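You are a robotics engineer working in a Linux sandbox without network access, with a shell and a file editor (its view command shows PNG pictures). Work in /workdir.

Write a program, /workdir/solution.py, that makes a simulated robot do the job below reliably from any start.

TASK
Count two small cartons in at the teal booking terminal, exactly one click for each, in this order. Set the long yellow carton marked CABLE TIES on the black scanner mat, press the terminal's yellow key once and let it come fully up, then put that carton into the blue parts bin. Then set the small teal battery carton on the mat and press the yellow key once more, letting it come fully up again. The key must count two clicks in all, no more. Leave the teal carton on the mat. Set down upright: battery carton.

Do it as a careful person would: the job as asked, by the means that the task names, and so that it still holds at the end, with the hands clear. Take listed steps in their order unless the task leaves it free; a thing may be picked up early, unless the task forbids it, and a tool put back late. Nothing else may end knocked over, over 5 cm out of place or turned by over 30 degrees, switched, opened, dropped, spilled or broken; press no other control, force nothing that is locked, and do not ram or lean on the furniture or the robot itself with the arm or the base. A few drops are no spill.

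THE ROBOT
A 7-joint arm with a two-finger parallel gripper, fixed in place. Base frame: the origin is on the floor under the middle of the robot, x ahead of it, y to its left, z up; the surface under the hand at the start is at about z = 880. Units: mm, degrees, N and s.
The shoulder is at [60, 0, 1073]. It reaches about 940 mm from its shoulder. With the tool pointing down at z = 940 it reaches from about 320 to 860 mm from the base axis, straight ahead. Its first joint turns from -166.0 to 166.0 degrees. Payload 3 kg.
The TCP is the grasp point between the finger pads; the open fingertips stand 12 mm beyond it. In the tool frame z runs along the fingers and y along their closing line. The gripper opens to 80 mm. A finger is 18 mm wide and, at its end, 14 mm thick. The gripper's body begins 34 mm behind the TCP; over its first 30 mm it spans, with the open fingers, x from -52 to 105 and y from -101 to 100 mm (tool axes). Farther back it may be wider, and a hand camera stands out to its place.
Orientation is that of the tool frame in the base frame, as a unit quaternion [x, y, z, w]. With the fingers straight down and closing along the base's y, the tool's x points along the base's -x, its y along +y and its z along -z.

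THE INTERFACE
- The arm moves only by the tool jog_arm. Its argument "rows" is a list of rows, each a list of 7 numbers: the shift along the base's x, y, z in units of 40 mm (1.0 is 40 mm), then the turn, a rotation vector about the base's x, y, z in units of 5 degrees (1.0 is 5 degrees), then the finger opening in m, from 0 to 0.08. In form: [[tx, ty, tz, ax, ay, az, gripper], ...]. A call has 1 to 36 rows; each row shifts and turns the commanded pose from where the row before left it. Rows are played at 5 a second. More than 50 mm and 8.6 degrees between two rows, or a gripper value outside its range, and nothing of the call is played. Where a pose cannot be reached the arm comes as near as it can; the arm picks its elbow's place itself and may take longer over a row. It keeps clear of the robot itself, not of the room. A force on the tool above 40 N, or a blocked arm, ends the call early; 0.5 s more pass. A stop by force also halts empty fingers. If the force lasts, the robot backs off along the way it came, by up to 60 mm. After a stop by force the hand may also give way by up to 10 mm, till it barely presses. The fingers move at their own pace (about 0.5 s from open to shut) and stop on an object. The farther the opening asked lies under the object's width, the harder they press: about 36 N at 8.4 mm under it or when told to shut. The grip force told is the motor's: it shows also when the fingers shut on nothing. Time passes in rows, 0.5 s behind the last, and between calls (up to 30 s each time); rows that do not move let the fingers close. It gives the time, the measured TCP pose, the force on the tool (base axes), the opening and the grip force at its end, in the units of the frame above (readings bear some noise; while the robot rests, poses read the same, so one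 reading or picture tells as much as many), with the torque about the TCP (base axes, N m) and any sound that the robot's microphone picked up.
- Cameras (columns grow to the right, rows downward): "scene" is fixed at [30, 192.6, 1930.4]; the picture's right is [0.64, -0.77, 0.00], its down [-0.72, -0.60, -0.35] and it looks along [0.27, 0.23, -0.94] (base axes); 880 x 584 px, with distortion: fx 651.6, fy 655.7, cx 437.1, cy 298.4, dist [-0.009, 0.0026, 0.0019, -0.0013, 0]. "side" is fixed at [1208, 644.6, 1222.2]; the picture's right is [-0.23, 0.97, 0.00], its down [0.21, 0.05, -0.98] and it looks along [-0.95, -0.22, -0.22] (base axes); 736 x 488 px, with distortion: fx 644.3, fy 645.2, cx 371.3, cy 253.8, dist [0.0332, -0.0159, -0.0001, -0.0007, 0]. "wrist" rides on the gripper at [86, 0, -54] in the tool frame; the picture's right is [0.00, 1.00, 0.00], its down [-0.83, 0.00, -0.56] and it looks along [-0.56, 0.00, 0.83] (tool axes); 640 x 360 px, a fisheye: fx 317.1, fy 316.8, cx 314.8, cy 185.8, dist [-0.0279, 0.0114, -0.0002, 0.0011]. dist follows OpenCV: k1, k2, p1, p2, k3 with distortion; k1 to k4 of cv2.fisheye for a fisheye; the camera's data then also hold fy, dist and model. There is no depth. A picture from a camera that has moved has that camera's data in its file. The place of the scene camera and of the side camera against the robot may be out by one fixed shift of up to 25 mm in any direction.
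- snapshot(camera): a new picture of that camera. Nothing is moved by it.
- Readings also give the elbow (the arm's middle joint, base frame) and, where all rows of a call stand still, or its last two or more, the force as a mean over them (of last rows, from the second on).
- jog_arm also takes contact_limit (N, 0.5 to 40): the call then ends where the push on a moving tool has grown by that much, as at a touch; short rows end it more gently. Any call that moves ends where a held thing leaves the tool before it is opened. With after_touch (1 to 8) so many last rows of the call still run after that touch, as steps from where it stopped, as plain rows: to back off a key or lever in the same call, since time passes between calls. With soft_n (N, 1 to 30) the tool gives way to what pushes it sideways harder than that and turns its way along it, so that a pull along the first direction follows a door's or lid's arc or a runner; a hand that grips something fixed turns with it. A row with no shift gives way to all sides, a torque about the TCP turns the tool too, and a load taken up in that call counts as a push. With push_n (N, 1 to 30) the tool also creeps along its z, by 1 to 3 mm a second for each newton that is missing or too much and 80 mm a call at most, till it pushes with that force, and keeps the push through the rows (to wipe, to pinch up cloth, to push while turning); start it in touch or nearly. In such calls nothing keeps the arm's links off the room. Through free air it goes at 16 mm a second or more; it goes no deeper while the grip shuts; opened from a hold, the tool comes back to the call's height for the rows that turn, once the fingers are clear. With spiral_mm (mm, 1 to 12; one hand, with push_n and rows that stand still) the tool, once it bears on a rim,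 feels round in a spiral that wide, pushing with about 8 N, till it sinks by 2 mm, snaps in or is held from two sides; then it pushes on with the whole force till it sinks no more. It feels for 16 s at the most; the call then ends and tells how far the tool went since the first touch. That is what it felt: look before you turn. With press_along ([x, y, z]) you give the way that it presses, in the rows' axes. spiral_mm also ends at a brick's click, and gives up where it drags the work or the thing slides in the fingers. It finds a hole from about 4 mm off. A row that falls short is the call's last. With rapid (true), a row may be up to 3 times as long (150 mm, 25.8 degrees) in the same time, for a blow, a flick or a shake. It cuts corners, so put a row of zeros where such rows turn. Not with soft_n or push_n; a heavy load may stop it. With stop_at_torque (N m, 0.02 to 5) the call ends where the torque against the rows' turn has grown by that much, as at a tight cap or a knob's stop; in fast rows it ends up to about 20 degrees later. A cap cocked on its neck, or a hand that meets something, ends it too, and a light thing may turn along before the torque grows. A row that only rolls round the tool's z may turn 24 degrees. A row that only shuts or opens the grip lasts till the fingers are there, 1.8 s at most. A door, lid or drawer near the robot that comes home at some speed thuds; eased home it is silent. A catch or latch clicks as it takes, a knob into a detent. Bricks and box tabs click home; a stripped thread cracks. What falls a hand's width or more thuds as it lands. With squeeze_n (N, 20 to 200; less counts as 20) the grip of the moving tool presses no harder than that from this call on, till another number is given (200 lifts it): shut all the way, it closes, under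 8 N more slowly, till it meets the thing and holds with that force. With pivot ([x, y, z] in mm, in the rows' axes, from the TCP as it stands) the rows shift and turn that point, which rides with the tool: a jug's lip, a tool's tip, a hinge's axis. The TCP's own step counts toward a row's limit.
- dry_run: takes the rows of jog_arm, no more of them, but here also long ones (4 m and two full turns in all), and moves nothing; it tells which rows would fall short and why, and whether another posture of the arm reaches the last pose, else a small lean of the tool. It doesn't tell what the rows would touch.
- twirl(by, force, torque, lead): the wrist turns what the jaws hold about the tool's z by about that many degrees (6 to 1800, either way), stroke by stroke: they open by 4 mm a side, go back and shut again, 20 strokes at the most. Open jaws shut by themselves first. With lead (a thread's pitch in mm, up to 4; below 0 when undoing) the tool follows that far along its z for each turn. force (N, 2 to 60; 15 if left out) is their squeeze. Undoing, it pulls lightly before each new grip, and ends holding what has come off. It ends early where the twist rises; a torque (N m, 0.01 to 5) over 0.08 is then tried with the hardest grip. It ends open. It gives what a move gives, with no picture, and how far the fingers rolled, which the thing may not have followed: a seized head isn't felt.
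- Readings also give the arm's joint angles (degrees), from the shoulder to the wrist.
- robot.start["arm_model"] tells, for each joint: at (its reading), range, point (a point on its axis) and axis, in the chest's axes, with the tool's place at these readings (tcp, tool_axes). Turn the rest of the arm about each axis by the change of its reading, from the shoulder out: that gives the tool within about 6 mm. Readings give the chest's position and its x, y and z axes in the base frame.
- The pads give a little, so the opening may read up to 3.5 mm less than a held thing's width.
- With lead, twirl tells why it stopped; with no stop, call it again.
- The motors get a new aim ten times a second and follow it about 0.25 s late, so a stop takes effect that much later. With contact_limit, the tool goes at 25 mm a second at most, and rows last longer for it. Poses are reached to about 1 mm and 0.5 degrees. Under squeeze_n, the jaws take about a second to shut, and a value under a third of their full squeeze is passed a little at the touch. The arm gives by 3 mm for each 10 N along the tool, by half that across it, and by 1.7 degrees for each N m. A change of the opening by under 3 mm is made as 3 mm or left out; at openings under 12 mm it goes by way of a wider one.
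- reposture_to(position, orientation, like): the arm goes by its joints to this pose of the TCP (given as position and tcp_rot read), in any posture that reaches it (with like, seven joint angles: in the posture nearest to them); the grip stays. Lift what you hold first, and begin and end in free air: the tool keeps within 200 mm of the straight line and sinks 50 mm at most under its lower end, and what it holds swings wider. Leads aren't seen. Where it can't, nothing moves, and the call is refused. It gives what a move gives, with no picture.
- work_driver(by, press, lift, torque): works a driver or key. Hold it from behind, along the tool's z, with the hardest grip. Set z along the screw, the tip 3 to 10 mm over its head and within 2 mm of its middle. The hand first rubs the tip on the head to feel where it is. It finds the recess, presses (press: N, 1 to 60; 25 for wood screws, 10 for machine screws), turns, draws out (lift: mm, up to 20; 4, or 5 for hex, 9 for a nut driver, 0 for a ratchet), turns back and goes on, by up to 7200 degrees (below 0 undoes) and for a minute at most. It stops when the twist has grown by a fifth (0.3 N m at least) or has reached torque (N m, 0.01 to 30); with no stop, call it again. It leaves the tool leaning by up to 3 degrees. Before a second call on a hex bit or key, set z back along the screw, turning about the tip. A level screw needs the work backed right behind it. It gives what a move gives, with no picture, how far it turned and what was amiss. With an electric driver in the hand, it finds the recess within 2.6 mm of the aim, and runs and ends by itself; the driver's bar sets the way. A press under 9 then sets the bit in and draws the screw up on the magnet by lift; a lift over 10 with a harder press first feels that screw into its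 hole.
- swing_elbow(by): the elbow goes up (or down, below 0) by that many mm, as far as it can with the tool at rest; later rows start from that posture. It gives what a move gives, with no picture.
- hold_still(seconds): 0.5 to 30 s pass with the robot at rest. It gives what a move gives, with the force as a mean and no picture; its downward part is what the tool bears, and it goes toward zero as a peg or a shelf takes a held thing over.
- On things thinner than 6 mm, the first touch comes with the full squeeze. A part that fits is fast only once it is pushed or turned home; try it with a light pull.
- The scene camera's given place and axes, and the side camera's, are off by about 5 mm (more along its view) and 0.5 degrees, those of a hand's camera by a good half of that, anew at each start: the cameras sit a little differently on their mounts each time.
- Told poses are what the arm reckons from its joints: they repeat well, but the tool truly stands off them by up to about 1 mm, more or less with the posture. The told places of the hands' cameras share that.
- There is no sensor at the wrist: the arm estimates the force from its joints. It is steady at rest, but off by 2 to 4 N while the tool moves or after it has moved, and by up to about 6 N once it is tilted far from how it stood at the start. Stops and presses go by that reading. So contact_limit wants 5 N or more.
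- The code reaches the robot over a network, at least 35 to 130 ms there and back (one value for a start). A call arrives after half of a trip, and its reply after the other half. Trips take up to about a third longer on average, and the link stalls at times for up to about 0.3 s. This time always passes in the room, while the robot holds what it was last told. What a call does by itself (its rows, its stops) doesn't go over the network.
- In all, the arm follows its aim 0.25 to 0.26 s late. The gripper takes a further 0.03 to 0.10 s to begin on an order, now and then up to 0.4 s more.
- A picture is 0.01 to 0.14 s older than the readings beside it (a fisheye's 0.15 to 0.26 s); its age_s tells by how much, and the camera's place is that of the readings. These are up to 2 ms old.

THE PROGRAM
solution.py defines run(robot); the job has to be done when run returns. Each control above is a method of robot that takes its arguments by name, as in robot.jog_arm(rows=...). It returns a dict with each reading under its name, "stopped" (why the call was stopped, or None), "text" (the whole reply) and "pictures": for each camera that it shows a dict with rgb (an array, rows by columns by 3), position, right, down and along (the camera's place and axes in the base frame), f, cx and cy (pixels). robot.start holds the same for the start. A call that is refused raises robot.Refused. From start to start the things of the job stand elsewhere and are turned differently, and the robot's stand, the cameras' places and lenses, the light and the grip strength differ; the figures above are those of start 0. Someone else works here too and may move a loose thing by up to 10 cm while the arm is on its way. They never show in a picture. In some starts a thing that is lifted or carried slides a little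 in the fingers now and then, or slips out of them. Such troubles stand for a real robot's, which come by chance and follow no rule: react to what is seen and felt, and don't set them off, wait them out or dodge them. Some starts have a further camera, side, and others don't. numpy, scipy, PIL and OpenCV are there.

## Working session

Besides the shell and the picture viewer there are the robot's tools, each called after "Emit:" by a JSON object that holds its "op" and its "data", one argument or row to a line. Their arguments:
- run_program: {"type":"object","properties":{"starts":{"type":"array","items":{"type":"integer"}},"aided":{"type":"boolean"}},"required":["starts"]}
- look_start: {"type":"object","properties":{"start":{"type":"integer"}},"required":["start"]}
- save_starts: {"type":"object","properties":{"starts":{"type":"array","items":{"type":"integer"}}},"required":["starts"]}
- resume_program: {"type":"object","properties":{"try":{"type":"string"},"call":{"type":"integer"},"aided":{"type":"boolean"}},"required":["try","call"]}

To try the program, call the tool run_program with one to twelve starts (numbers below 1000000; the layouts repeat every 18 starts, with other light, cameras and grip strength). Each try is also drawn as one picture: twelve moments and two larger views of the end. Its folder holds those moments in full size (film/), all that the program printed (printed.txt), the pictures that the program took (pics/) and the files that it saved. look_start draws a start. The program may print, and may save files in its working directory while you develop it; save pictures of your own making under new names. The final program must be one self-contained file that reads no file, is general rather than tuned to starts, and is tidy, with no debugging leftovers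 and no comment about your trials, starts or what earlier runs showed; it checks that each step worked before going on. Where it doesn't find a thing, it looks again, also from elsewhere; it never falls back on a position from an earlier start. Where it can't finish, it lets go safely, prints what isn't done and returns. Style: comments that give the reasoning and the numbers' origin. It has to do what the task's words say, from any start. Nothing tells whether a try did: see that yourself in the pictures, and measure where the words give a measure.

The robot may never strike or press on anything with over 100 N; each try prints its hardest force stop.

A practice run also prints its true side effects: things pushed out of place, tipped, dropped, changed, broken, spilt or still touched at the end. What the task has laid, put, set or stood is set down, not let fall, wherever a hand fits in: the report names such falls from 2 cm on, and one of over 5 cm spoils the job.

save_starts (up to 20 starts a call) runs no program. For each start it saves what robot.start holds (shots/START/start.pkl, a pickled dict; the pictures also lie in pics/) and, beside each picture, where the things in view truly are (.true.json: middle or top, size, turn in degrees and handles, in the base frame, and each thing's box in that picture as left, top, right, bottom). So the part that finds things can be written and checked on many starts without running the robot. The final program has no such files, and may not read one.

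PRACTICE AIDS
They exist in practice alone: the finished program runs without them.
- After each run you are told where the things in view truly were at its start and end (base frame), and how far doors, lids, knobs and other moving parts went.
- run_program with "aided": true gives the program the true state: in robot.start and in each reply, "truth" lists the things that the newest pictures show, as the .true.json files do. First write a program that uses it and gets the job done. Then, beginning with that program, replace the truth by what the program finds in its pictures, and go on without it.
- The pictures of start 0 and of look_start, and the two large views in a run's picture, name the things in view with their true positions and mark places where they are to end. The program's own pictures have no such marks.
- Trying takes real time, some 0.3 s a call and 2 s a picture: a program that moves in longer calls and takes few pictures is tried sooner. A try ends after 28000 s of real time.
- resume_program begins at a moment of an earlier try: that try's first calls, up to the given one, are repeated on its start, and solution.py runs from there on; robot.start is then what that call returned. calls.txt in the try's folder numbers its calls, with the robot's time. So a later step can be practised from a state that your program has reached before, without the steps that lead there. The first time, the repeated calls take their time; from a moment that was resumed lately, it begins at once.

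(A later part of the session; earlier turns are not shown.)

Emit:
{"op": "run_program", "data": {
  "starts": [6,17,7,11],
  "aided": true
}}

```text
start 6: the program ran to its end; ended at 165 s after 124 calls; force stops 1, the hardest at 40 N; side effects: none; picture: runs/012_start6/film.png
truly, at the start (base frame, mm): cable tie box middle [190.0, 417.0, 900.0], turned -168.0 degrees; scanner mat top [420.0, 678.0, 884.0], turned 0.0 degrees; booking terminal scan key middle [190.0, 760.0, 938.0], slid to -0.0 (shut 0.0, open 3.0); parts bin middle [700.0, 640.0, 920.0], turned 180.0 degrees; battery box middle [342.0, 486.0, 907.0], turned -111.0 degrees
truly, at the end (base frame, mm): cable tie box middle [420.0, 626.0, 904.0], turned -90.0 degrees; scanner mat top [420.0, 678.0, 884.0], turned 0.0 degrees; booking terminal scan key middle [190.0, 760.0, 938.0], slid to -0.0 (shut 0.0, open 3.0); parts bin middle [700.0, 640.0, 920.0], turned 180.0 degrees; battery box middle [342.0, 486.0, 907.0], turned -111.0 degrees; tagged direct box middle [0.0, 478.0, 905.0], turned 0.0 degrees
truly, parts that move: booking terminal scan key slides from 0 (shut) to 3 (open) mm: -0 at the start, -0 to 1.9 on the way, -0 at the end; booking terminal mode dial turns from 0 (shut) to 100 (open) degrees: 0 at the start, 0 to 0 on the way, 0 at the end; booking terminal power switch turns from 0 (shut) to 50 (open) degrees: 50 at the start, 50 to 50 on the way, 50 at the end
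 err0.6 F[0.9, -1.5, -1.0] w79.7 g0.1 q[75, 23, -19, 100, 11, 46, -13]  
 142.2 find fish #33 ('ties', 0) s0.96 [422.3, 628.8, 924.0] [90.5, 0.0, 0.0] TRUE [420.0, 626.0, 904.0] y-90.0 t0
 142.2 choose to grip the CABLE TIES carton: [422.0, 614.0, 919.0] [271.0, 35.0, 0.0] tw-31 sp537
 146.3 jog n7  -> [422.5, 613.5, 958.8] err0.9 F[0.7, 0.3, -3.0] w79.7 g0.1 q[54, 26, 6, 108, 46, 22, -72]  
 146.3   confirm #34 ('ties', 0) s0.85 [421.3, 630.8, 924.0] [90.5, 0.0, 0.0] TRUE [420.0, 626.0, 904.0] y-90.0 t0 gap 2.2
 148.7 jog n3 {'contact_limit': 7} -> [421.6, 615.9, 918.5] err0.5 F[0.9, -1.8, -0.8] w79.7 g0.1 q[53, 31, 8, 107, 49, 18, -75]  
 148.7   confirm #35 ('ties', 0) s0.59 [426.4, 614.6, 924.0] [89.8, 0.0, 0.0] TRUE [420.0, 626.0, 904.0] y-90.0 t0 gap 16.9
 148.7 find fish #35 ('ties', 0) s0.82 [401.9, 617.8, 924.0] [-65.1, 0.0, 0.0] TRUE [420.0, 626.0, 904.0] y-90.0 t0
 150.8 jog n3  -> [421.2, 616.1, 957.7] err0.5 F[0.1, -0.9, -1.0] w79.7 g0.0 q[54, 27, 6, 107, 45, 21, -70]  
Hindered: the CABLE TIES carton is not where it was.
 150.8 choose to look from: [416.0, 587.0, 1014.0] [295.0, 12.0, -0.0] tw-56 sp591
 152.7 jog n6  -> [416.3, 585.6, 1013.9] err1.2 F[1.9, 0.7, -0.1] w79.7 g0.0 q[59, 24, -3, 96, 14, 55, -66]  
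 152.7 find fish #36 ('ties', 0) s0.96 [419.3, 629.2, 924.0] [89.9, 0.0, 0.0] TRUE [420.0, 626.0, 904.0] y-90.0 t0
 152.7 choose to grip the CABLE TIES carton: [419.0, 614.0, 919.0] [270.0, 35.0, 0.0] tw-30 sp535
 156.6 jog n6  -> [419.5, 614.8, 958.1] err0.6 F[0.8, -0.9, -1.6] w79.7 g0.0 q[55, 26, 5, 108, 46, 21, -71]  
 156.6   confirm #37 ('ties', 0) s0.79 [419.8, 630.8, 924.0] [89.3, 0.0, 0.0] TRUE [420.0, 626.0, 904.0] y-90.0 t0 gap 1.6
 159.0 jog n3 {'contact_limit': 7} -> [419.0, 615.7, 919.2] err0.7 F[1.3, -0.1, 0.0] w79.7 g0.1 q[54, 31, 8, 107, 49, 17, -74]  
 159.0   confirm #38 ('ties', 0) s0.56 [414.5, 612.1, 924.0] [89.7, 0.0, 0.0] TRUE [420.0, 626.0, 904.0] y-90.0 t0 gap 19.4
 159.0 find fish #38 ('ties', 0) s0.82 [440.1, 617.1, 924.0] [64.2, 0.0, 0.0] TRUE [420.0, 626.0, 904.0] y-90.0 t0
 161.0 jog n3  -> [419.9, 615.7, 958.1] err0.4 F[-0.6, -0.9, -1.2] w79.7 g0.0 q[55, 26, 5, 108, 44, 20, -69]  
Hindered: the CABLE TIES carton is not where it was.
 165.4 jog n18  -> [229.3, 339.8, 1199.7] err0.5 F[-0.7, -0.1, -1.3] w79.7 g0.1 q[62, -36, 1, 135, 0, 76, 0]  
Given up: 8 tries have failed.  Not done: put the CABLE TIES carton into the bin; set the battery carton on the mat; count the battery carton in; take the hand clear.

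start 17: the program ran to its end; ended at 178 s after 160 calls; force stops 0; side effects: cleaning bin1 was pushed out of place; picture: runs/012_start17/film.png
truly, at the start (base frame, mm): cable tie box middle [151.0, 638.0, 900.0], turned -168.0 degrees; scanner mat top [420.0, 678.0, 884.0], turned 0.0 degrees; booking terminal scan key middle [190.0, 760.0, 938.0], slid to -0.0 (shut 0.0, open 3.0); parts bin middle [700.0, 640.0, 920.0], turned 180.0 degrees; battery box middle [220.0, 531.0, 907.0], turned -118.0 degrees; tagged direct box middle [0.0, 478.0, 905.0], turned 0.0 degrees; tagged network switch middle [-230.0, 498.0, 895.0], turned 5.0 degrees; booking terminal power switch middle [0.0, 767.0, 955.0], turned to 50.0 degrees (shut 0.0, open 50.0); booking terminal mode dial middle [90.0, 762.0, 947.0], turned to 0.0 degrees (shut 0.0, open 100.0)
truly, at the end (base frame, mm): cable tie box middle [425.0, 629.0, 904.0], turned -121.0 degrees; scanner mat top [420.0, 678.0, 884.0], turned 0.0 degrees; booking terminal scan key middle [190.0, 760.0, 938.0], slid to -0.0 (shut 0.0, open 3.0); parts bin middle [626.0, 634.0, 920.0], turned 179.0 degrees; battery box middle [220.0, 531.0, 907.0], turned -118.0 degrees; tagged direct box middle [0.0, 478.0, 905.0], turned 0.0 degrees
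truly, parts that move: booking terminal scan key slides from 0 (shut) to 3 (open) mm: -0 at the start, -0 to 3 on the way, -0 at the end; booking terminal power switch turns from 0 (shut) to 50 (open) degrees: 50 at the start, 50 to 50 on the way, 50 at the end; booking terminal mode dial turns from 0 (shut) to 100 (open) degrees: 0 at the start, 0 to 0 on the way, 0 at the end
598.4, 1004.8] err0.9 F[-2.3, 0.7, -0.9] w49.5 g18.2 q[26, 63, 31, 45, -2, 50, -47]  
 155.7   check_load #42 ('ties', 0) s1.00 [701.0, 615.1, 1007.1] [83.2, 3.1, -0.3] TRUE [701.0, 615.0, 990.0] y-97.0 t0 gap 3.3
 155.7   check_bin #42 ('bin', 0) s0.22 [703.9, 621.5, 960.0] [-2.4, 0.0, 0.0] TRUE [626.0, 635.0, 920.0] y180.0 t0 gap 9.3
 155.7 find fish bin None TRUE [626.0, 635.0, 920.0] y180.0 t0
 155.7 choose into the bin: [701.0, 609.0, 954.0] [263.0, 38.0, 0.0] tw-39 sp711
 157.2 jog n2  -> [701.0, 610.0, 1007.3] err1.0 F[-1.6, 1.3, -2.9] w49.5 g18.4 q[27, 66, 32, 40, -1, 50, -48]  
 158.7 jog n13 {'contact_limit': 7} -> [701.5, 610.0, 995.6] err44.9 F[-2.4, 0.6, -1.1] w49.5 g18.6 q[27, 66, 32, 41, -1, 49, -49]  stopped in row 2: the force on the tool changed by as much as was aske
 159.8 jog n12 {'contact_limit': 7} -> [701.1, 609.6, 994.4] err43.6 F[-2.4, 1.2, 1.6] w49.5 g18.6 q[27, 66, 32, 43, -1, 48, -49]  stopped in row 2: the force on the tool changed by as much as was aske
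 160.8 jog n2  -> [701.6, 609.5, 1006.8] err0.3 F[-2.1, -0.4, -2.7] w49.5 g18.5 q[27, 66, 32, 41, -1, 49, -48]  
 160.8   check_load #43 ('ties', 0) s0.74 [703.7, 626.0, 1009.9] [82.8, 1.9, 0.2] TRUE [704.0, 626.0, 992.0] y-97.0 t1 gap 2.0
Hindered: the carton met something on its way down.
 160.8 find radi #44 ('cells', 0) s0.87 [222.2, 528.6, 934.0] [57.5, 0.0, 0.0] TRUE [220.0, 531.0, 907.0] y-118.0 t0
 160.8 find radi bin None TRUE [626.0, 634.0, 920.0] y179.0 t0
 160.8 choose onto the mat: [415.0, 614.0, 921.0] [240.0, 38.0, 0.0] tw0 sp514
 166.8 jog n16  -> [414.7, 613.9, 952.5] err0.7 F[-2.9, -0.4, -1.5] w49.5 g18.0 q[57, 27, 2, 116, -9, -1, 7]  
 166.8   check_load #45 ('ties', 0) s0.74 [423.1, 628.7, 956.1] [60.3, 1.9, -0.2] TRUE [424.0, 629.0, 938.0] y-120.0 t0 gap 1.6
 171.0 jog n14 {'contact_limit': 7} -> [415.6, 614.2, 918.9] err4.2 F[-2.6, -0.8, 2.6] w49.5 g18.8 q[60, 31, -1, 116, -9, -6, 8]  stopped in row 14: the force on the tool changed by as much as was ask
 172.0 jog n1 {'squeeze_n': 20} -> [415.6, 614.1, 918.9] err0.1 F[-2.1, -0.3, 2.1] w70.6 g0.1 q[60, 31, -1, 116, -9, -6, 8]  
 173.2 jog n3  -> [415.3, 613.9, 954.6] err0.4 F[0.3, 0.1, -4.0] w70.6 g0.0 q[58, 27, 0, 116, -9, -2, 8]  
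 177.6 jog n18  -> [225.1, 341.8, 1199.3] err1.4 F[-2.2, 0.2, 0.2] w70.6 g0.1 q[52, -36, 9, 135, 6, 76, -6]  
Given up: 8 tries have failed.  Not done: put the CABLE TIES carton into the bin; set the battery carton on the mat; count the battery carton in; take the hand clear.

start 7: the program ran to its end; ended at 130 s after 109 calls; force stops 1, the hardest at 40 N; side effects: none; picture: runs/012_start7/film.png
truly, at the start (base frame, mm): cable tie box middle [346.0, 205.0, 900.0], turned 135.0 degrees; scanner mat top [670.0, 218.0, 884.0], turned -45.0 degrees; booking terminal scan key middle [566.0, 438.0, 938.0], slid to -0.0 (shut 0.0, open 3.0); parts bin middle [842.0, -7.0, 920.0], turned 135.0 degrees; battery box middle [467.0, 71.0, 907.0], turned 135.0 degrees
truly, at the end (base frame, mm): cable tie box middle [833.0, -15.0, 933.0], turned 45.0 degrees; scanner mat top [670.0, 218.0, 884.0], turned -45.0 degrees; booking terminal scan key middle [566.0, 438.0, 938.0], slid to -0.0 (shut 0.0, open 3.0); parts bin middle [842.0, -7.0, 920.0], turned 135.0 degrees; battery box middle [591.0, 221.0, 911.0], turned -165.0 degrees; tagged direct box middle [232.0, 373.0, 905.0], turned -45.0 degrees
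truly, parts that move: booking terminal scan key slides from 0 (shut) to 3 (open) mm: -0 at the start, -0 to 3 on the way, -0 at the end; booking terminal mode dial turns from 0 (shut) to 100 (open) degrees: 0 at the start, 0 to 0 on the way, 0 at the end; booking terminal power switch turns from 0 (shut) to 50 (open) degrees: 50 at the start, 50 to 50 on the way, 50 at the end
0, 0.5, 2.5] w52.0 g0.1 q[18, 16, 5, 121, -2, 43, 9]  
 107.5 jog n3  -> [591.8, 222.0, 970.3] err0.7 F[0.1, 0.7, -0.4] w52.0 g0.0 q[18, 12, 5, 120, -1, 49, 8]  
 107.5 choose to look from: [561.0, 209.0, 1028.0] [203.0, 12.0, 0.0] tw-0 sp437
 110.0 jog n9  -> [561.5, 209.4, 1028.2] err0.5 F[0.1, -1.0, 2.0] w52.0 g0.1 q[17, -3, 5, 132, 0, 39, 0]  
 110.0 find fish #24 ('cells', 0) s1.00 [593.1, 221.7, 938.0] [15.2, 0.0, 0.0] TRUE [591.0, 221.0, 911.0] y-165.0 t0
 113.1 jog n1 {'squeeze_n': 20} -> [561.4, 209.1, 1028.1] err0.3 F[0.1, -0.9, 1.9] w0.3 g0.0 q[17, -3, 5, 132, 0, 39, 0]  
 113.1 choose to the key: [561.0, 435.0, 954.0] [225.0, 20.0, 0.0] tw-4 sp511
 115.8 jog n10  -> [544.8, 419.1, 1014.0] err0.6 F[1.2, -0.1, 0.4] w0.3 g0.0 q[26, 12, 14, 120, -2, 28, -3]  
 115.8 find radi #25 ('cells', 0) s0.86 [591.5, 214.3, 938.0] [15.0, 0.0, 0.0] TRUE [591.0, 221.0, 911.0] y-165.0 t0
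 115.8   measure_key #26 ('terminal', 0) s0.86 [563.9, 436.5, 942.3] [-45.0, 0.0, 0.0] gap 1.4
 115.8 choose to the key: [561.0, 434.0, 954.0] [225.0, 20.0, 0.0] tw-4 sp510
 117.8 jog n4  -> [559.9, 432.1, 961.4] err0.7 F[-0.1, 0.1, 1.0] w0.3 g0.0 q[28, 20, 13, 117, -6, 24, -1]  
 118.6 jog n1  -> [559.6, 432.2, 960.0] err0.7 F[-0.4, -0.1, 1.5] w0.3 g0.0 q[28, 20, 13, 117, -6, 24, 0]  
 119.4 jog n1  -> [560.1, 433.1, 958.7] err0.6 F[0.1, 0.6, 1.5] w0.3 g0.1 q[28, 20, 12, 117, -6, 24, 0]  
 120.2 jog n1  -> [560.2, 432.9, 957.7] err0.8 F[0.6, 0.9, 1.4] w0.3 g0.0 q[28, 20, 12, 117, -6, 23, 0]  
 120.9 jog n1  -> [560.9, 433.6, 955.9] err0.6 F[1.4, 0.1, 0.2] w0.3 g0.0 q[28, 20, 12, 117, -6, 23, 0]  
 121.7 jog n1  -> [561.9, 433.7, 954.7] err0.7 F[0.6, 0.8, 1.0] w0.3 g0.0 q[28, 20, 12, 117, -6, 23, 0]  
 122.5 jog n1  -> [562.0, 434.5, 953.5] err0.5 F[0.6, 0.1, 2.4] w0.3 g0.2 q[29, 21, 12, 116, -6, 23, 0]  
 123.2 jog n1  -> [561.9, 434.9, 952.4] err0.6 F[0.8, -0.3, 4.7] w0.3 g0.0 q[29, 21, 12, 116, -6, 23, 0]  
 124.0 jog n1  -> [562.5, 435.1, 951.0] err0.3 F[1.0, 0.0, 4.5] w0.3 g0.1 q[29, 21, 12, 116, -6, 23, 0] click 
 124.8 jog n1  -> [562.5, 435.4, 950.0] err0.6 F[0.0, 0.0, 5.6] w0.3 g0.1 q[29, 21, 12, 116, -6, 23, 0]  
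 126.1 jog n4  -> [544.9, 419.1, 1013.0] err1.0 F[0.6, 1.8, 1.2] w0.3 g0.0 q[26, 12, 15, 120, -2, 28, -3]  
 130.2 jog n16  -> [413.2, 141.7, 1200.7] err1.0 F[1.0, 0.4, 0.4] w0.3 g0.1 q[17, -36, 4, 135, 3, 76, -3]  
 130.2 find fish #27 ('cells', 0) s0.97 [592.7, 220.3, 938.0] [14.2, 0.0, 0.0] TRUE [591.0, 221.0, 911.0] y-165.0 t0
Both cartons are counted in.

start 11: the program ran to its end; ended at 146 s after 112 calls; force stops 0; side effects: none; picture: runs/012_start11/film.png
truly, at the start (base frame, mm): cable tie box middle [216.0, 772.0, 900.0], turned -2.0 degrees; scanner mat top [423.0, 607.0, 884.0], turned -45.0 degrees; booking terminal scan key middle [318.0, 827.0, 938.0], slid to -0.0 (shut 0.0, open 3.0); parts bin middle [594.0, 382.0, 920.0], turned 135.0 degrees; battery box middle [169.0, 493.0, 907.0], turned -42.0 degrees; tagged direct box middle [-16.0, 762.0, 905.0], turned -45.0 degrees
truly, at the end (base frame, mm): cable tie box middle [593.0, 382.0, 933.0], turned -135.0 degrees; scanner mat top [423.0, 607.0, 884.0], turned -45.0 degrees; booking terminal scan key middle [318.0, 827.0, 938.0], slid to -0.0 (shut 0.0, open 3.0); parts bin middle [594.0, 382.0, 920.0], turned 135.0 degrees; battery box middle [422.0, 515.0, 911.0], turned -121.0 degrees; marker pen middle [402.0, 288.0, 889.0], turned 25.0 degrees; box of fuses middle [573.0, 361.0, 898.0], turned 130.0 degrees
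truly, parts that move: booking terminal scan key slides from 0 (shut) to 3 (open) mm: -0 at the start, -0 to 3 on the way, -0 at the end; booking terminal mode dial turns from 0 (shut) to 100 (open) degrees: 0 at the start, 0 to 0 on the way, 0 at the end; booking terminal power switch turns from 0 (shut) to 50 (open) degrees: 50 at the start, 50 to 50 on the way, 50 at the end
17]  
 120.4 jog n3  -> [421.2, 513.2, 970.1] err0.4 F[0.6, -0.8, 0.8] w52.0 g0.2 q[85, 23, -34, 107, 15, 54, -15]  
 120.4 choose to look from: [402.0, 486.0, 1028.0] [235.0, 12.0, 0.0] tw0 sp485
 122.0 jog n4  -> [402.1, 485.7, 1028.1] err0.5 F[-1.4, 0.5, -0.2] w52.0 g0.1 q[91, 6, -37, 122, 6, 41, -5]  
 122.0 find fish #25 ('cells', 0) s1.00 [421.8, 512.5, 938.0] [59.3, 0.0, 0.0] TRUE [422.0, 515.0, 911.0] y-121.0 t0
 125.0 jog n1 {'squeeze_n': 20} -> [401.7, 485.8, 1027.9] err0.5 F[0.6, -0.2, 0.6] w0.0 g20.2 q[91, 6, -37, 122, 6, 40, -4]  
 125.0 choose to the key: [312.0, 818.0, 953.0] [224.0, 26.0, -3.0] tw29 sp693
 129.1 jog n16  -> [295.8, 802.3, 1013.0] err0.9 F[0.3, -0.9, 1.0] w0.0 g20.2 q[93, 50, -28, 65, 13, 45, 27]  
 129.1 find radi #26 ('cells', 0) s0.99 [425.2, 504.6, 938.0] [58.7, 0.0, 0.0] TRUE [422.0, 515.0, 911.0] y-121.0 t0
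 129.1   measure_key #27 ('terminal', 0) s0.89 [314.1, 822.8, 942.2] [-45.2, 0.0, 0.0] gap 1.1
 129.1 choose to the key: [311.0, 819.0, 953.0] [224.0, 26.0, -3.0] tw29 sp693
 131.4 jog n4  -> [309.3, 817.3, 960.5] err0.5 F[-0.7, 0.7, -0.7] w0.0 g20.0 q[89, 57, -26, 59, 14, 44, 27]  
 132.3 jog n1  -> [309.0, 817.2, 959.6] err1.0 F[-0.9, 1.1, 0.4] w0.0 g19.6 q[89, 57, -26, 59, 14, 43, 27]  
 133.1 jog n1  -> [310.4, 818.3, 958.0] err1.3 F[-1.5, 0.9, 0.5] w0.0 g20.5 q[89, 58, -26, 58, 14, 44, 27]  
 134.0 jog n1  -> [310.4, 818.0, 956.9] err0.8 F[-2.0, 0.0, 0.3] w0.0 g20.2 q[89, 58, -26, 58, 14, 44, 27]  
 134.8 jog n1  -> [311.2, 818.6, 955.1] err0.6 F[-2.6, 0.5, 0.5] w0.0 g19.7 q[89, 58, -25, 58, 14, 44, 27]  
 135.6 jog n1  -> [311.4, 819.4, 953.4] err0.5 F[-0.4, -0.5, 1.4] w0.0 g20.2 q[89, 59, -25, 57, 14, 44, 27]  
 136.5 jog n1  -> [311.6, 819.6, 952.7] err0.7 F[0.4, 0.0, 1.7] w0.0 g20.4 q[88, 59, -25, 57, 14, 44, 27]  
 137.3 jog n1  -> [311.9, 819.9, 951.8] err0.5 F[0.1, -0.9, 1.2] w0.0 g19.5 q[88, 59, -25, 57, 14, 44, 27]  
 138.2 jog n1  -> [311.9, 820.3, 950.1] err0.5 F[-0.4, -1.0, 0.8] w0.0 g19.9 q[88, 59, -25, 57, 14, 44, 27] click 
 139.0 jog n1  -> [312.3, 820.7, 949.4] err0.7 F[-1.3, -3.5, 2.4] w0.0 g20.3 q[88, 59, -25, 56, 14, 44, 27]  
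 140.4 jog n4  -> [296.7, 802.5, 1012.3] err1.2 F[-1.0, -0.3, 1.2] w0.0 g20.2 q[93, 50, -29, 65, 14, 45, 26]  
 145.6 jog n22  -> [250.7, 327.4, 1198.2] err2.1 F[-1.2, 0.5, 0.7] w0.0 g19.5 q[97, -42, -27, 134, -20, 79, 18]  
 145.6 find fish #28 ('cells', 0) s0.99 [423.4, 511.1, 938.0] [59.0, 0.0, 0.0] TRUE [422.0, 515.0, 911.0] y-121.0 t0
Both cartons are counted in.
```

```bash
cd /workdir; cut -c1-215 runs/012_start6/printed.txt | head -100
```

```text
   0.0 find radi #-1 ('mat', 0) s0.96 [420.9, 668.0, 884.0] [-0.1, 0.0, 0.0]
   0.0 find radi #-1 ('terminal', 0) s0.66 [190.7, 750.0, 942.0] [-0.5, 0.0, 0.0]
   0.0 find radi #-1 ('bin', 0) s0.70 [702.1, 628.2, 960.0] [-1.4, 0.0, 0.0]
   4.3 jog n11  -> [229.6, 340.3, 1199.9] err0.3 F[1.0, -0.6, -0.1] w79.9 g0.1 q[61, -36, 2, 135, 1, 76, -1]  
   4.3 find fish #0 ('mat', 0) s0.90 [420.6, 678.7, 884.0] [0.0, 0.0, 0.0]
   4.3 find fish terminal None
   4.3 find fish bin None TRUE [700.0, 640.0, 920.0] y180.0 t0
   7.8 jog n10  -> [36.3, 378.6, 1200.4] err0.8 F[0.0, 0.4, -1.0] w79.9 g0.0 q[76, -37, 13, 135, 8, 77, -8]  
   7.8 find fish #1 ('terminal', 0) s0.90 [190.1, 755.0, 942.0] [0.0, 0.0, 0.0]
   7.8 find fish #1 ('bin', 0) s0.62 [693.3, 636.6, 960.0] [3.2, 0.0, 0.0] TRUE [700.0, 640.0, 920.0] y180.0 t0
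   7.8 find fish #1 ('ties', 0) s0.87 [187.3, 417.1, 920.0] [12.8, 0.0, 0.0] TRUE [190.0, 417.0, 900.0] y-168.0 t0
   7.8 find radi #1 ('ties', 0) s0.99 [189.8, 412.8, 920.0] [12.0, 0.0, 0.0] TRUE [190.0, 417.0, 900.0] y-168.0 t0
   7.8 find fish #1 ('cells', 0) s0.84 [337.2, 485.7, 934.0] [65.8, 0.0, 0.0] TRUE [342.0, 486.0, 907.0] y-111.0 t0
   7.8 find radi #1 ('cells', 0) s0.88 [343.0, 482.7, 934.0] [68.9, 0.0, 0.0] TRUE [342.0, 486.0, 907.0] y-111.0 t0
   7.8 find fish #1 ('device', 0) s0.72 [0.3, 473.2, 930.0] [-179.8, 0.0, 0.0]
   7.8 find radi #1 ('device', 0) s1.00 [-2.8, 473.6, 930.0] [-0.0, 0.0, 0.0]
   7.8 choose to look from: [620.0, 563.0, 1073.0] [225.0, 24.0, 0.0] tw0 sp648
  18.0 jog n27  -> [621.6, 563.5, 1072.5] err1.3 F[-0.6, -0.1, -0.9] w79.9 g0.0 q[51, 34, -8, 78, 6, 44, -3]  
  18.0 find fish bin None TRUE [700.0, 640.0, 920.0] y180.0 t0
  18.0 find fish #4 ('bin', 0) s0.53 [698.1, 634.6, 960.0] [-1.3, 0.0, 0.0] TRUE [700.0, 640.0, 920.0] y180.0 t0
  18.0 choose to look from: [625.0, 562.0, 1073.0] [225.0, 24.0, 0.0] tw0 sp650
  20.6 jog n2  -> [625.4, 561.8, 1073.2] err0.6 F[-1.0, -0.9, -1.7] w79.9 g0.0 q[51, 34, -8, 78, 6, 45, -3]  
  20.6 find fish #5 ('bin', 0) s0.54 [698.0, 634.0, 960.0] [-1.5, 0.0, 0.0] TRUE [700.0, 640.0, 920.0] y180.0 t0
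  20.6 choose to look from: [175.0, 410.0, 1015.0] [192.0, 0.0, 0.0] tw62 sp369
  26.1 jog n21  -> [175.2, 409.2, 1015.5] err0.6 F[-0.1, 1.1, -2.0] w79.9 g0.0 q[76, -17, -2, 146, 0, 51, 63]  
  26.1 find fish #6 ('ties', 0) s0.96 [188.0, 417.7, 920.0] [12.2, 0.0, 0.0] TRUE [190.0, 417.0, 900.0] y-168.0 t0
  26.1 choose to grip the CABLE TIES carton: [188.0, 418.0, 904.0] [192.0, 0.0, 0.0] tw61 sp351
  28.5 jog n4  -> [188.1, 417.8, 953.8] err0.3 F[1.1, 0.5, -1.3] w79.9 g0.1 q[75, -8, -2, 148, -1, 41, 61]  
  28.5   confirm #7 ('ties', 0) s0.84 [186.3, 416.7, 920.0] [12.5, 0.0, 0.0] TRUE [190.0, 417.0, 900.0] y-168.0 t0 gap 1.9
  31.5 jog n4 {'contact_limit': 7} -> [185.6, 416.2, 904.1] err0.9 F[0.2, 0.6, -0.5] w79.9 g0.0 q[74, -2, -1, 149, 0, 33, 61]  
  31.5   confirm #8 ('ties', 0) s0.46 [189.0, 420.4, 920.0] [12.5, 0.0, 0.0] TRUE [190.0, 417.0, 900.0] y-168.0 t0 gap 4.6
  33.3 jog n1 {'squeeze_n': 20} -> [186.2, 416.9, 903.9] err0.9 F[0.5, -0.8, -0.4] w49.6 g18.1 q[74, -2, -1, 149, 0, 33, 61]  
  33.3   take_over #9 ('ties', 0) s0.62 [193.0, 419.9, 915.5] [12.4, 0.0, -0.3] TRUE [190.0, 418.0, 900.0] y-168.0 t0 gap 8.6
  33.3 take_over load [-7.2, 0.0, -16.1] [180.0, 0.0, 180.0] eye [ 0.  -1.4 -4.5]
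  34.6 jog n3  -> [185.8, 416.6, 936.6] err0.9 F[0.7, 0.1, -3.6] w49.6 g18.1 q[74, -6, -1, 148, 0, 38, 61]  
  34.6 find radi #10 ('cells', 0) s0.86 [343.1, 482.9, 934.0] [68.6, 0.0, 0.0] TRUE [342.0, 486.0, 907.0] y-111.0 t0
  34.6 find radi #10 ('bin', 0) s0.70 [702.1, 636.3, 960.0] [-1.1, 0.0, 0.0] TRUE [700.0, 640.0, 920.0] y180.0 t0
  34.6 choose onto the mat: [421.0, 621.0, 908.0] [270.0, -0.0, 0.0] tw-30 sp632
  41.8 jog n20  -> [420.8, 622.5, 939.0] err1.4 F[1.0, -0.4, -2.4] w49.6 g18.8 q[65, 38, -7, 83, 5, 59, -33]  
  41.8   check_load #11 ('ties', 0) s0.70 [420.9, 629.7, 955.0] [89.8, 0.0, 0.2] TRUE [421.0, 627.0, 935.0] y-90.0 t1 gap 0.1
  45.5 jog n14 {'contact_limit': 7} -> [420.5, 621.7, 908.1] err6.2 F[0.2, -0.2, 1.0] w49.6 g17.9 q[65, 40, -6, 84, 5, 56, -33]  stopped in row 12: the force on the tool changed by as much as was ask
  46.5 jog n1 {'squeeze_n': 20} -> [420.5, 621.7, 908.1] err0.0 F[0.1, -0.4, 1.2] w70.6 g0.1 q[65, 40, -6, 84, 5, 56, -33]  
  47.8 jog n3  -> [420.3, 621.7, 956.2] err0.2 F[0.0, 0.9, -1.5] w70.6 g0.1 q[65, 37, -6, 82, 4, 61, -32]  
  47.8 choose to look from: [394.0, 584.0, 1005.0] [240.0, 24.0, 0.0] tw0 sp515
  50.0 jog n7  -> [394.7, 583.2, 1005.5] err0.5 F[0.2, -1.8, -0.5] w70.6 g0.0 q[71, 16, -11, 116, 6, 24, -4]  
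  50.0 find fish #12 ('ties', 0) s0.96 [422.1, 628.1, 924.0] [90.3, 0.0, 0.0] TRUE [420.0, 626.0, 904.0] y-90.0 t0
  53.1 jog n1 {'squeeze_n': 20} -> [394.4, 583.0, 1005.8] err0.5 F[0.0, -1.7, -0.4] w0.0 g0.1 q[71, 16, -11, 116, 6, 24, -4]  
  53.1 choose to the key: [190.0, 751.0, 953.0] [270.0, 20.0, 0.0] tw-10 sp610
  56.3 jog n12  -> [190.0, 728.8, 1014.4] err0.8 F[0.0, 0.7, -0.4] w0.0 g0.1 q[79, 27, 0, 95, 6, 38, -15]  
  56.3 find radi #13 ('ties', 1) s1.00 [422.9, 623.6, 934.0] [90.3, 0.0, 0.0] TRUE [420.0, 626.0, 904.0] y-90.0 t0
  56.3   measure_key #14 ('terminal', 0) s0.87 [190.4, 758.7, 942.0] [-0.0, 0.0, 0.0] gap 3.8
  56.3 choose to the key: [190.0, 755.0, 953.0] [270.0, 21.0, 0.0] tw-10 sp614
  58.9 jog n4  -> [190.6, 752.5, 960.7] err0.3 F[3.1, -0.8, -1.0] w0.0 g0.2 q[79, 35, 1, 91, 5, 34, -14]  
  59.7 jog n1  -> [190.4, 752.3, 960.1] err1.1 F[2.4, -0.6, -1.1] w0.0 g0.1 q[79, 35, 1, 91, 5, 34, -14]  
  60.5 jog n1  -> [190.6, 753.2, 957.4] err1.4 F[0.5, 0.3, -0.5] w0.0 g0.0 q[79, 36, 1, 90, 5, 34, -14]  
  61.4 jog n1  -> [190.8, 753.1, 956.5] err0.8 F[0.9, -0.5, 0.2] w0.0 g0.0 q[79, 36, 1, 90, 5, 34, -14]  
  62.2 jog n1  -> [190.2, 754.7, 955.7] err1.4 F[-0.4, 0.0, -0.5] w0.0 g0.1 q[79, 36, 1, 90, 5, 34, -14]  
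  63.0 jog n1  -> [190.5, 754.7, 954.2] err0.6 F[0.2, -0.2, -1.3] w0.0 g0.1 q[79, 36, 1, 90, 5, 34, -14]  
  63.9 jog n1  -> [190.5, 754.9, 952.8] err0.3 F[-0.7, 0.7, 0.7] w0.0 g0.0 q[79, 36, 1, 90, 5, 33, -14]  
  64.7 jog n1  -> [190.6, 755.5, 951.6] err0.2 F[-0.5, -1.2, 0.3] w0.0 g0.2 q[79, 37, 1, 90, 5, 33, -14] click 
  65.7 jog n1  -> [190.5, 755.6, 951.4] err1.3 F[1.6, -1.3, -0.3] w0.0 g0.0 q[79, 37, 1, 90, 5, 33, -14] click stopped in row 1: the force on the tool passed its limit at 40 N (the 
  67.2 jog n4  -> [190.1, 728.5, 1013.2] err1.2 F[0.9, -0.7, 0.0] w0.0 g0.1 q[78, 28, 1, 95, 5, 38, -14]  
  68.4 jog n1 {'squeeze_n': 20} -> [190.0, 728.6, 1013.3] err0.2 F[0.9, -0.7, 0.0] w79.7 g0.1 q[78, 28, 1, 95, 5, 38, -14]  
  68.4 choose to look from: [422.0, 594.0, 1014.0] [270.0, 12.0, -0.0] tw-32 sp587
  72.4 jog n16  -> [422.8, 594.0, 1014.3] err0.5 F[-1.0, 0.3, -1.5] w79.7 g0.0 q[60, 24, -4, 97, 10, 50, -39]  
  72.4 find fish #15 ('ties', 0) s0.97 [420.6, 628.9, 924.0] [90.2, 0.0, 0.0] TRUE [420.0, 626.0, 904.0] y-90.0 t0
  72.4 choose to grip the CABLE TIES carton: [421.0, 614.0, 919.0] [270.0, 35.0, 0.0] tw-31 sp535
  76.1 jog n5  -> [420.1, 614.1, 958.7] err0.9 F[-0.2, -0.5, -0.9] w79.7 g0.0 q[50, 27, 11, 108, 41, 19, -67]  
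  76.1   confirm #16 ('ties', 0) s0.80 [419.7, 631.0, 924.0] [89.5, 0.0, 0.0] TRUE [420.0, 626.0, 904.0] y-90.0 t0 gap 2.3
  78.5 jog n3 {'contact_limit': 7} -> [419.6, 616.4, 918.9] err0.4 F[0.9, -1.7, -0.4] w79.7 g0.0 q[48, 31, 14, 108, 44, 15, -72]  
  78.5   confirm #17 ('ties', 0) s0.57 [415.4, 614.1, 924.0] [89.2, 0.0, 0.0] TRUE [420.0, 626.0, 904.0] y-90.0 t0 gap 17.5
  78.5 find fish #17 ('ties', 0) s0.83 [403.6, 618.8, 924.0] [112.4, 0.0, 0.0] TRUE [420.0, 626.0, 904.0] y-90.0 t0
  80.5 jog n3  -> [419.6, 615.6, 957.4] err0.7 F[-0.8, -0.9, -1.8] w79.7 g0.0 q[50, 27, 11, 108, 39, 19, -66]  
Hindered: the CABLE TIES carton is not where it was.
  80.5 choose to look from: [417.0, 587.0, 1014.0] [292.0, 12.0, 0.0] tw-54 sp590
  82.5 jog n6  -> [416.4, 587.2, 1014.4] err0.4 F[1.1, 0.3, -0.4] w79.7 g0.1 q[54, 24, 2, 97, 12, 54, -62]  
  82.5 find fish #18 ('ties', 0) s0.96 [419.7, 629.0, 924.0] [89.9, 0.0, 0.0] TRUE [420.0, 626.0, 904.0] y-90.0 t0
  82.5 choose to grip the CABLE TIES carton: [420.0, 614.0, 919.0] [270.0, 35.0, -0.0] tw-30 sp535
  86.3 jog n6  -> [420.2, 613.9, 957.7] err0.7 F[0.6, 0.1, -1.7] w79.7 g0.2 q[50, 27, 11, 108, 41, 19, -67]  
  86.3   confirm #19 ('ties', 0) s0.75 [419.6, 631.5, 924.0] [89.4, 0.0, 0.0] TRUE [420.0, 626.0, 904.0] y-90.0 t0 gap 2.5
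  88.7 jog n3 {'contact_limit': 7} -> [418.8, 616.8, 919.6] err0.9 F[0.5, -1.2, -1.0] w79.7 g0.0 q[48, 31, 14, 108, 44, 15, -71]  
  88.7   confirm #20 ('ties', 0) s0.56 [427.1, 611.5, 924.0] [89.6, 0.0, 0.0] TRUE [420.0, 626.0, 904.0] y-90.0 t0 gap 21.4
  88.7 find fish #20 ('ties', 1) s0.65 [413.6, 643.9, 934.0] [-179.8, 0.0, 0.0] TRUE [420.0, 626.0, 904.0] y-90.0 t0
  90.8 jog n3  -> [419.5, 616.3, 957.5] err0.5 F[0.5, -0.3, 0.1] w79.7 g0.3 q[49, 27, 12, 108, 41, 19, -67]  
Hindered: the CABLE TIES carton is not where it was.
  90.8 choose to look from: [361.0, 644.0, 1015.0] [180.0, 24.0, 0.0] tw65 sp604
  94.5 jog n14  -> [361.2, 644.1, 1015.0] err0.5 F[-0.5, -0.3, -0.1] w79.7 g0.1 q[112, 40, -54, 92, 12, 53, 62]  
  94.5 find fish #21 ('ties', 0) s0.98 [425.3, 625.8, 924.0] [-89.7, 0.0, 0.0] TRUE [420.0, 626.0, 904.0] y-90.0 t0
  94.5 choose to grip the CABLE TIES carton: [425.0, 611.0, 919.0] [270.0, 35.0, 0.0] tw-31 sp536
 100.5 jog n16  -> [426.1, 610.5, 958.1] err0.8 F[0.2, -1.1, -0.7] w79.7 g0.1 q[52, 27, 8, 108, 44, 21, -70]  
 100.5   confirm #22 ('ties', 0) s0.90 [420.8, 629.9, 924.0] [-89.5, 0.0, 0.0] TRUE [420.0, 626.0, 904.0] y-90.0 t0 gap 6.1
 102.9 jog n3 {'contact_limit': 7} -> [420.6, 614.7, 919.2] err0.4 F[-1.1, -1.6, -1.0] w79.7 g0.1 q[50, 31, 11, 107, 46, 17, -74]  
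 102.9   confirm #23 ('ties', 0) s0.56 [415.4, 612.4, 924.0] [-90.6, 0.0, 0.0] TRUE [420.0, 626.0, 904.0] y-90.0 t0 gap 18.3
 102.9 find fish #23 ('ties', 0) s0.81 [436.9, 619.4, 924.0] [69.0, 0.0, 0.0] TRUE [420.0, 626.0, 904.0] y-90.0 t0
 105.0 jog n3  -> [420.3, 615.0, 957.5] err0.8 F[0.1, -1.6, -2.2] w79.7 g0.1 q[52, 27, 9, 108, 43, 20, -69]  
Hindered: the CABLE TIES carton is not where it was.
 105.0 choose to look from: [425.0, 587.0, 1014.0] [249.0, 12.0, 0.0] tw-11 sp577
 107.0 jog n6  -> [424.9, 587.4, 1013.7] err0.6 F[0.4, -0.8, -1.5] w79.7 g0.0 q[71, 23, -14, 100, 11, 46, -18]  
 107.0 find fish #24 ('ties', 0) s0.96 [422.0, 628.8, 924.0] [90.4, 0.0, 0.0] TRUE [420.0, 626.0, 904.0] y-90.0 t0
 107.0 choose to grip the CABLE TIES carton: [422.0, 614.0, 919.0] [270.0, 35.0, 0.0] tw-31 sp536
```

```bash
cd /workdir; grep -n -B6 -A4 "passed its" runs/012_start7/printed.txt | cut -c1-240; echo; cut -c1-215 runs/012_start17/printed.txt | sed -n 1,16p;  cut -c1-215 runs/012_start17/printed.txt | sed -n 55,100p
```

```text
49-  50.3 jog n1  -> [561.3, 434.2, 957.1] err0.9 F[1.0, 0.4, 1.6] w0.0 g15.5 q[33, 20, 8, 117, -2, 23, -4]  
50-  51.1 jog n1  -> [561.4, 434.8, 956.1] err0.5 F[1.1, 0.0, 0.9] w0.0 g16.3 q[33, 20, 8, 117, -2, 23, -4]  
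51-  51.9 jog n1  -> [561.1, 435.1, 954.0] err1.0 F[1.0, 0.7, 0.9] w0.0 g15.2 q[33, 20, 8, 117, -2, 22, -4]  
52-  52.7 jog n1  -> [562.2, 434.9, 953.4] err1.2 F[1.1, 1.6, 1.5] w0.0 g15.8 q[33, 20, 8, 117, -2, 22, -4]  
53-  53.4 jog n1  -> [562.4, 435.4, 952.2] err0.3 F[1.6, 0.0, 3.4] w0.0 g15.4 q[33, 21, 8, 117, -2, 22, -4]  
54-  54.2 jog n1  -> [562.7, 435.9, 951.0] err0.3 F[1.4, -0.1, 3.4] w0.0 g16.0 q[33, 21, 8, 116, -2, 22, -4] click 
55:  55.2 jog n1  -> [562.6, 435.9, 951.3] err1.8 F[1.4, 0.9, 3.0] w0.0 g0.1 q[33, 21, 8, 116, -2, 22, -4]  stopped in row 1: the force on the tool passed its limit at 40 N (the 
56-  56.6 jog n4  -> [545.4, 406.3, 1012.7] err1.3 F[0.8, 1.6, 0.3] w0.0 g0.1 q[31, 10, 9, 122, 1, 28, -7]  
57-  57.8 jog n1 {'squeeze_n': 20} -> [545.4, 406.3, 1012.6] err0.1 F[0.9, 1.5, 0.2] w80.0 g0.0 q[31, 10, 9, 122, 1, 28, -7]  
58-  57.8 choose to look from: [584.0, 166.0, 1005.0] [195.0, 24.0, 0.0] tw3 sp395
59-  60.6 jog n11  -> [584.4, 165.9, 1005.5] err0.5 F[2.2, 2.2, 1.3] w80.0 g0.0 q[19, -2, -2, 141, -4, 18, 6]  

   0.0 find radi #-1 ('mat', 0) s1.00 [410.6, 673.3, 884.0] [-0.5, 0.0, 0.0]
   0.0 find radi #-1 ('terminal', 0) s0.67 [180.7, 757.2, 942.0] [-0.9, 0.0, 0.0]
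   0.0 find radi #-1 ('bin', 0) s0.71 [692.0, 632.3, 960.0] [-0.7, 0.0, 0.0]
   4.8 jog n15  -> [223.8, 342.8, 1200.2] err0.6 F[-2.0, 2.2, -0.1] w80.0 g0.1 q[60, -36, 4, 135, 2, 76, -2]  
   4.8 find fish #0 ('mat', 0) s0.96 [423.8, 678.2, 884.0] [89.9, 0.0, 0.0]
   4.8 find fish terminal None
   4.8 find fish bin None TRUE [700.0, 640.0, 920.0] y180.0 t0
   7.8 jog n9  -> [31.1, 378.1, 1200.2] err0.8 F[-2.0, 2.6, -0.6] w80.0 g0.0 q[75, -37, 15, 135, 10, 77, -9]  
   7.8 find fish #1 ('terminal', 0) s0.89 [192.1, 758.3, 942.0] [-0.0, 0.0, 0.0]
   7.8 find fish #1 ('bin', 0) s0.60 [658.2, 623.6, 960.0] [-79.3, 0.0, 0.0] TRUE [700.0, 640.0, 920.0] y180.0 t0
   7.8 find fish #1 ('ties', 0) s0.92 [153.5, 638.1, 920.0] [-168.0, 0.0, 0.0] TRUE [151.0, 638.0, 900.0] y-168.0 t0
   7.8 find radi #1 ('ties', 0) s0.95 [152.5, 639.2, 920.0] [11.5, 0.0, 0.0] TRUE [151.0, 638.0, 900.0] y-168.0 t0
   7.8 find fish #1 ('cells', 0) s0.92 [222.8, 530.3, 934.0] [61.2, 0.0, 0.0] TRUE [220.0, 531.0, 907.0] y-118.0 t0
   7.8 find radi #1 ('cells', 0) s0.86 [221.5, 529.8, 934.0] [61.8, 0.0, 0.0] TRUE [220.0, 531.0, 907.0] y-118.0 t0
   7.8 find fish #1 ('device', 0) s0.75 [2.3, 473.5, 930.0] [-0.2, 0.0, 0.0]
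   7.8 find radi #1 ('device', 0) s0.68 [-2.3, 477.4, 930.0] [-0.3, 0.0, 0.0]
  56.0 jog n1  -> [191.1, 747.9, 956.3] err0.5 F[-2.1, -0.1, 0.4] w0.0 g0.1 q[65, 36, 17, 92, -11, 33, -5]  
  56.9 jog n1  -> [191.4, 748.4, 955.1] err0.4 F[-3.0, 1.6, 0.9] w0.0 g0.1 q[65, 36, 17, 92, -11, 33, -5]  
  57.6 jog n1  -> [191.6, 749.4, 952.9] err0.9 F[-1.7, 1.3, 0.2] w0.0 g0.1 q[65, 37, 17, 91, -11, 33, -5]  
  58.4 jog n1  -> [190.7, 750.0, 951.9] err1.0 F[-1.8, -0.1, 1.4] w0.0 g0.0 q[65, 37, 17, 91, -11, 33, -4]  
  59.2 jog n1  -> [190.7, 750.0, 951.5] err1.1 F[-1.5, 0.0, 3.1] w0.0 g0.0 q[65, 37, 17, 91, -11, 33, -4]  
  60.0 jog n1  -> [190.7, 750.6, 950.0] err0.1 F[-3.3, -1.4, 4.4] w0.0 g0.3 q[65, 37, 17, 91, -11, 33, -4]  
  60.8 jog n1  -> [190.9, 750.8, 949.0] err0.6 F[-3.2, -1.9, 4.5] w0.0 g0.2 q[65, 37, 17, 91, -11, 33, -4] click 
  61.5 jog n1  -> [190.9, 750.9, 948.6] err1.1 F[-3.5, -3.8, 6.6] w0.0 g0.1 q[65, 38, 17, 91, -11, 33, -4]  
  62.9 jog n4  -> [193.0, 732.7, 1012.9] err2.1 F[-0.6, 0.4, -2.2] w0.0 g0.0 q[63, 30, 20, 94, -9, 38, -6]  
  64.1 jog n1 {'squeeze_n': 20} -> [192.9, 732.8, 1012.9] err0.1 F[-0.6, 0.4, -2.3] w80.0 g0.0 q[63, 30, 19, 94, -9, 38, -6]  
  64.1 choose to look from: [398.0, 583.0, 1005.0] [240.0, 24.0, 0.0] tw0 sp516
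  67.1 jog n12  -> [397.6, 582.6, 1004.4] err0.9 F[-3.6, 0.4, -1.1] w80.0 g0.0 q[50, 16, 10, 116, -6, 24, 4]  
  67.1 find fish #13 ('ties', 0) s1.00 [423.8, 629.0, 924.0] [60.0, 0.0, 0.0] TRUE [424.0, 630.0, 904.0] y-120.0 t0
  67.1 choose to grip the CABLE TIES carton: [424.0, 629.0, 919.0] [240.0, 35.0, 0.0] tw-0 sp537
  70.5 jog n4  -> [423.1, 629.1, 958.1] err0.7 F[-1.3, -0.8, -0.7] w80.0 g0.0 q[55, 28, 4, 111, -9, 7, 7]  
  70.5   confirm #14 ('ties', 0) s0.90 [423.5, 625.2, 924.0] [60.1, 0.0, 0.0] TRUE [424.0, 630.0, 904.0] y-120.0 t0 gap 3.8
  72.8 jog n3 {'contact_limit': 7} -> [424.5, 625.7, 918.8] err1.1 F[-2.1, -0.4, -0.7] w80.0 g0.1 q[56, 32, 3, 111, -9, 2, 7]  
  72.8   confirm #15 ('ties', 0) s0.65 [431.7, 619.9, 924.0] [45.3, 0.0, 0.0] TRUE [424.0, 630.0, 904.0] y-120.0 t0 gap 14.8
  72.8 find fish #15 ('ties', 0) s0.76 [435.0, 608.8, 924.0] [32.7, 0.0, 0.0] TRUE [424.0, 630.0, 904.0] y-120.0 t0
  74.8 jog n3  -> [422.6, 624.9, 958.6] err1.1 F[-0.1, 1.2, 0.6] w80.0 g0.0 q[55, 28, 4, 112, -9, 6, 7]  
Hindered: the CABLE TIES carton is not where it was.
  74.8 choose to look from: [391.0, 581.0, 1005.0] [213.0, 24.0, 0.0] tw28 sp520
  76.7 jog n6  -> [391.5, 580.7, 1005.8] err0.9 F[-0.8, 1.1, -1.6] w80.0 g0.0 q[75, 17, -14, 114, -15, 30, 41]  
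  76.7 find fish #16 ('ties', 0) s0.90 [423.1, 629.1, 924.0] [59.9, 0.0, 0.0] TRUE [424.0, 630.0, 904.0] y-120.0 t0
  76.7 choose to grip the CABLE TIES carton: [423.0, 629.0, 919.0] [240.0, 35.0, 0.0] tw0 sp537
  80.6 jog n6  -> [423.4, 628.9, 956.7] err1.4 F[-1.4, -1.1, 0.6] w80.0 g0.1 q[56, 28, 4, 111, -9, 6, 7]  
  80.6   confirm #17 ('ties', 0) s0.98 [423.6, 628.1, 924.0] [59.9, 0.0, 0.0] TRUE [424.0, 630.0, 904.0] y-120.0 t0 gap 1.2
  82.7 jog n3 {'contact_limit': 7} -> [423.1, 627.9, 919.0] err0.6 F[-2.7, -0.6, -2.3] w80.0 g0.1 q[57, 32, 2, 111, -9, 2, 8]  
  82.7   confirm #18 ('ties', 0) s0.72 [422.3, 628.7, 924.0] [61.2, 0.0, 0.0] TRUE [424.0, 630.0, 904.0] y-120.0 t0 gap 1.5
  84.4 jog n1 {'squeeze_n': 20} -> [423.1, 627.9, 919.3] err0.3 F[-2.7, 0.0, -1.8] w49.5 g18.4 q[57, 32, 2, 111, -9, 2, 8]  
  84.4   take_over #19 ('ties', 0) s0.76 [424.1, 628.5, 923.6] [59.9, 0.0, -0.0] TRUE [425.0, 630.0, 904.0] y-120.0 t0 gap 0.9
  84.4 take_over load [-3.5, 0.0, -3.3] [180.0, -35.0, 180.0] eye [-0.2  1.4 -0.8]
  85.7 jog n3  -> [423.7, 628.0, 950.9] err0.7 F[-1.7, 1.0, -1.7] w49.5 g18.4 q[56, 29, 4, 111, -9, 5, 7]  
  85.7 find radi #20 ('cells', 0) s0.88 [221.5, 529.9, 934.0] [60.3, 0.0, 0.0] TRUE [220.0, 531.0, 907.0] y-118.0 t0
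  85.7 find radi #20 ('bin', 0) s0.71 [704.3, 635.3, 960.0] [-0.8, 0.0, 0.0] TRUE [700.0, 640.0, 920.0] y180.0 t0
  85.7 choose into the bin: [703.0, 610.0, 952.0] [256.0, 35.0, 0.0] tw-32 sp710
  90.5 jog n16  -> [701.3, 609.5, 1004.8] err1.5 F[-2.0, -1.1, -1.4] w49.5 g18.5 q[30, 63, 24, 44, 0, 47, -39]  
  90.5   check_load #21 ('ties', 0) s0.76 [701.6, 610.8, 1009.4] [75.1, 0.5, 0.2] TRUE [702.0, 612.0, 990.0] y-105.0 t0 gap 0.5
  90.5   check_bin #21 ('bin', 0) s0.45 [700.0, 614.4, 960.0] [-0.2, 0.0, 0.0] TRUE [700.0, 640.0, 920.0] y180.0 t0 gap 5.9
  90.5 find fish bin None TRUE [700.0, 640.0, 920.0] y180.0 t0
  90.5 choose into the bin: [703.0, 610.0, 952.0] [256.0, 35.0, 0.0] tw-32 sp710
  91.8 jog n2  -> [702.8, 610.4, 1005.7] err0.5 F[-1.2, 0.0, -2.7] w49.5 g17.8 q[31, 64, 24, 42, 0, 48, -39]  
  93.2 jog n13 {'contact_limit': 7} -> [702.4, 611.1, 994.4] err45.1 F[-2.4, 0.2, -0.5] w49.5 g18.7 q[31, 64, 24, 43, 0, 46, -39]  stopped in row 2: the force on the tool changed by as much as was aske
  94.4 jog n12 {'contact_limit': 7} -> [702.1, 611.5, 991.5] err42.2 F[-2.1, -1.7, -0.9] w49.5 g18.2 q[31, 64, 24, 43, 0, 46, -39]  stopped in row 2: the force on the tool changed by as much as was aske
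  95.8 jog n12 {'contact_limit': 7} -> [702.5, 610.6, 983.1] err33.8 F[0.8, 0.9, -1.3] w49.5 g17.8 q[30, 65, 24, 43, 0, 46, -40]  stopped in row 2: the force on the tool changed by as much as was aske
  97.1 jog n11 {'contact_limit': 7} -> [702.9, 611.2, 978.9] err29.6 F[-2.1, -0.6, -1.3] w49.5 g18.0 q[30, 65, 24, 43, 0, 46, -40]  stopped in row 2: the force on the tool changed by as much as was aske
```

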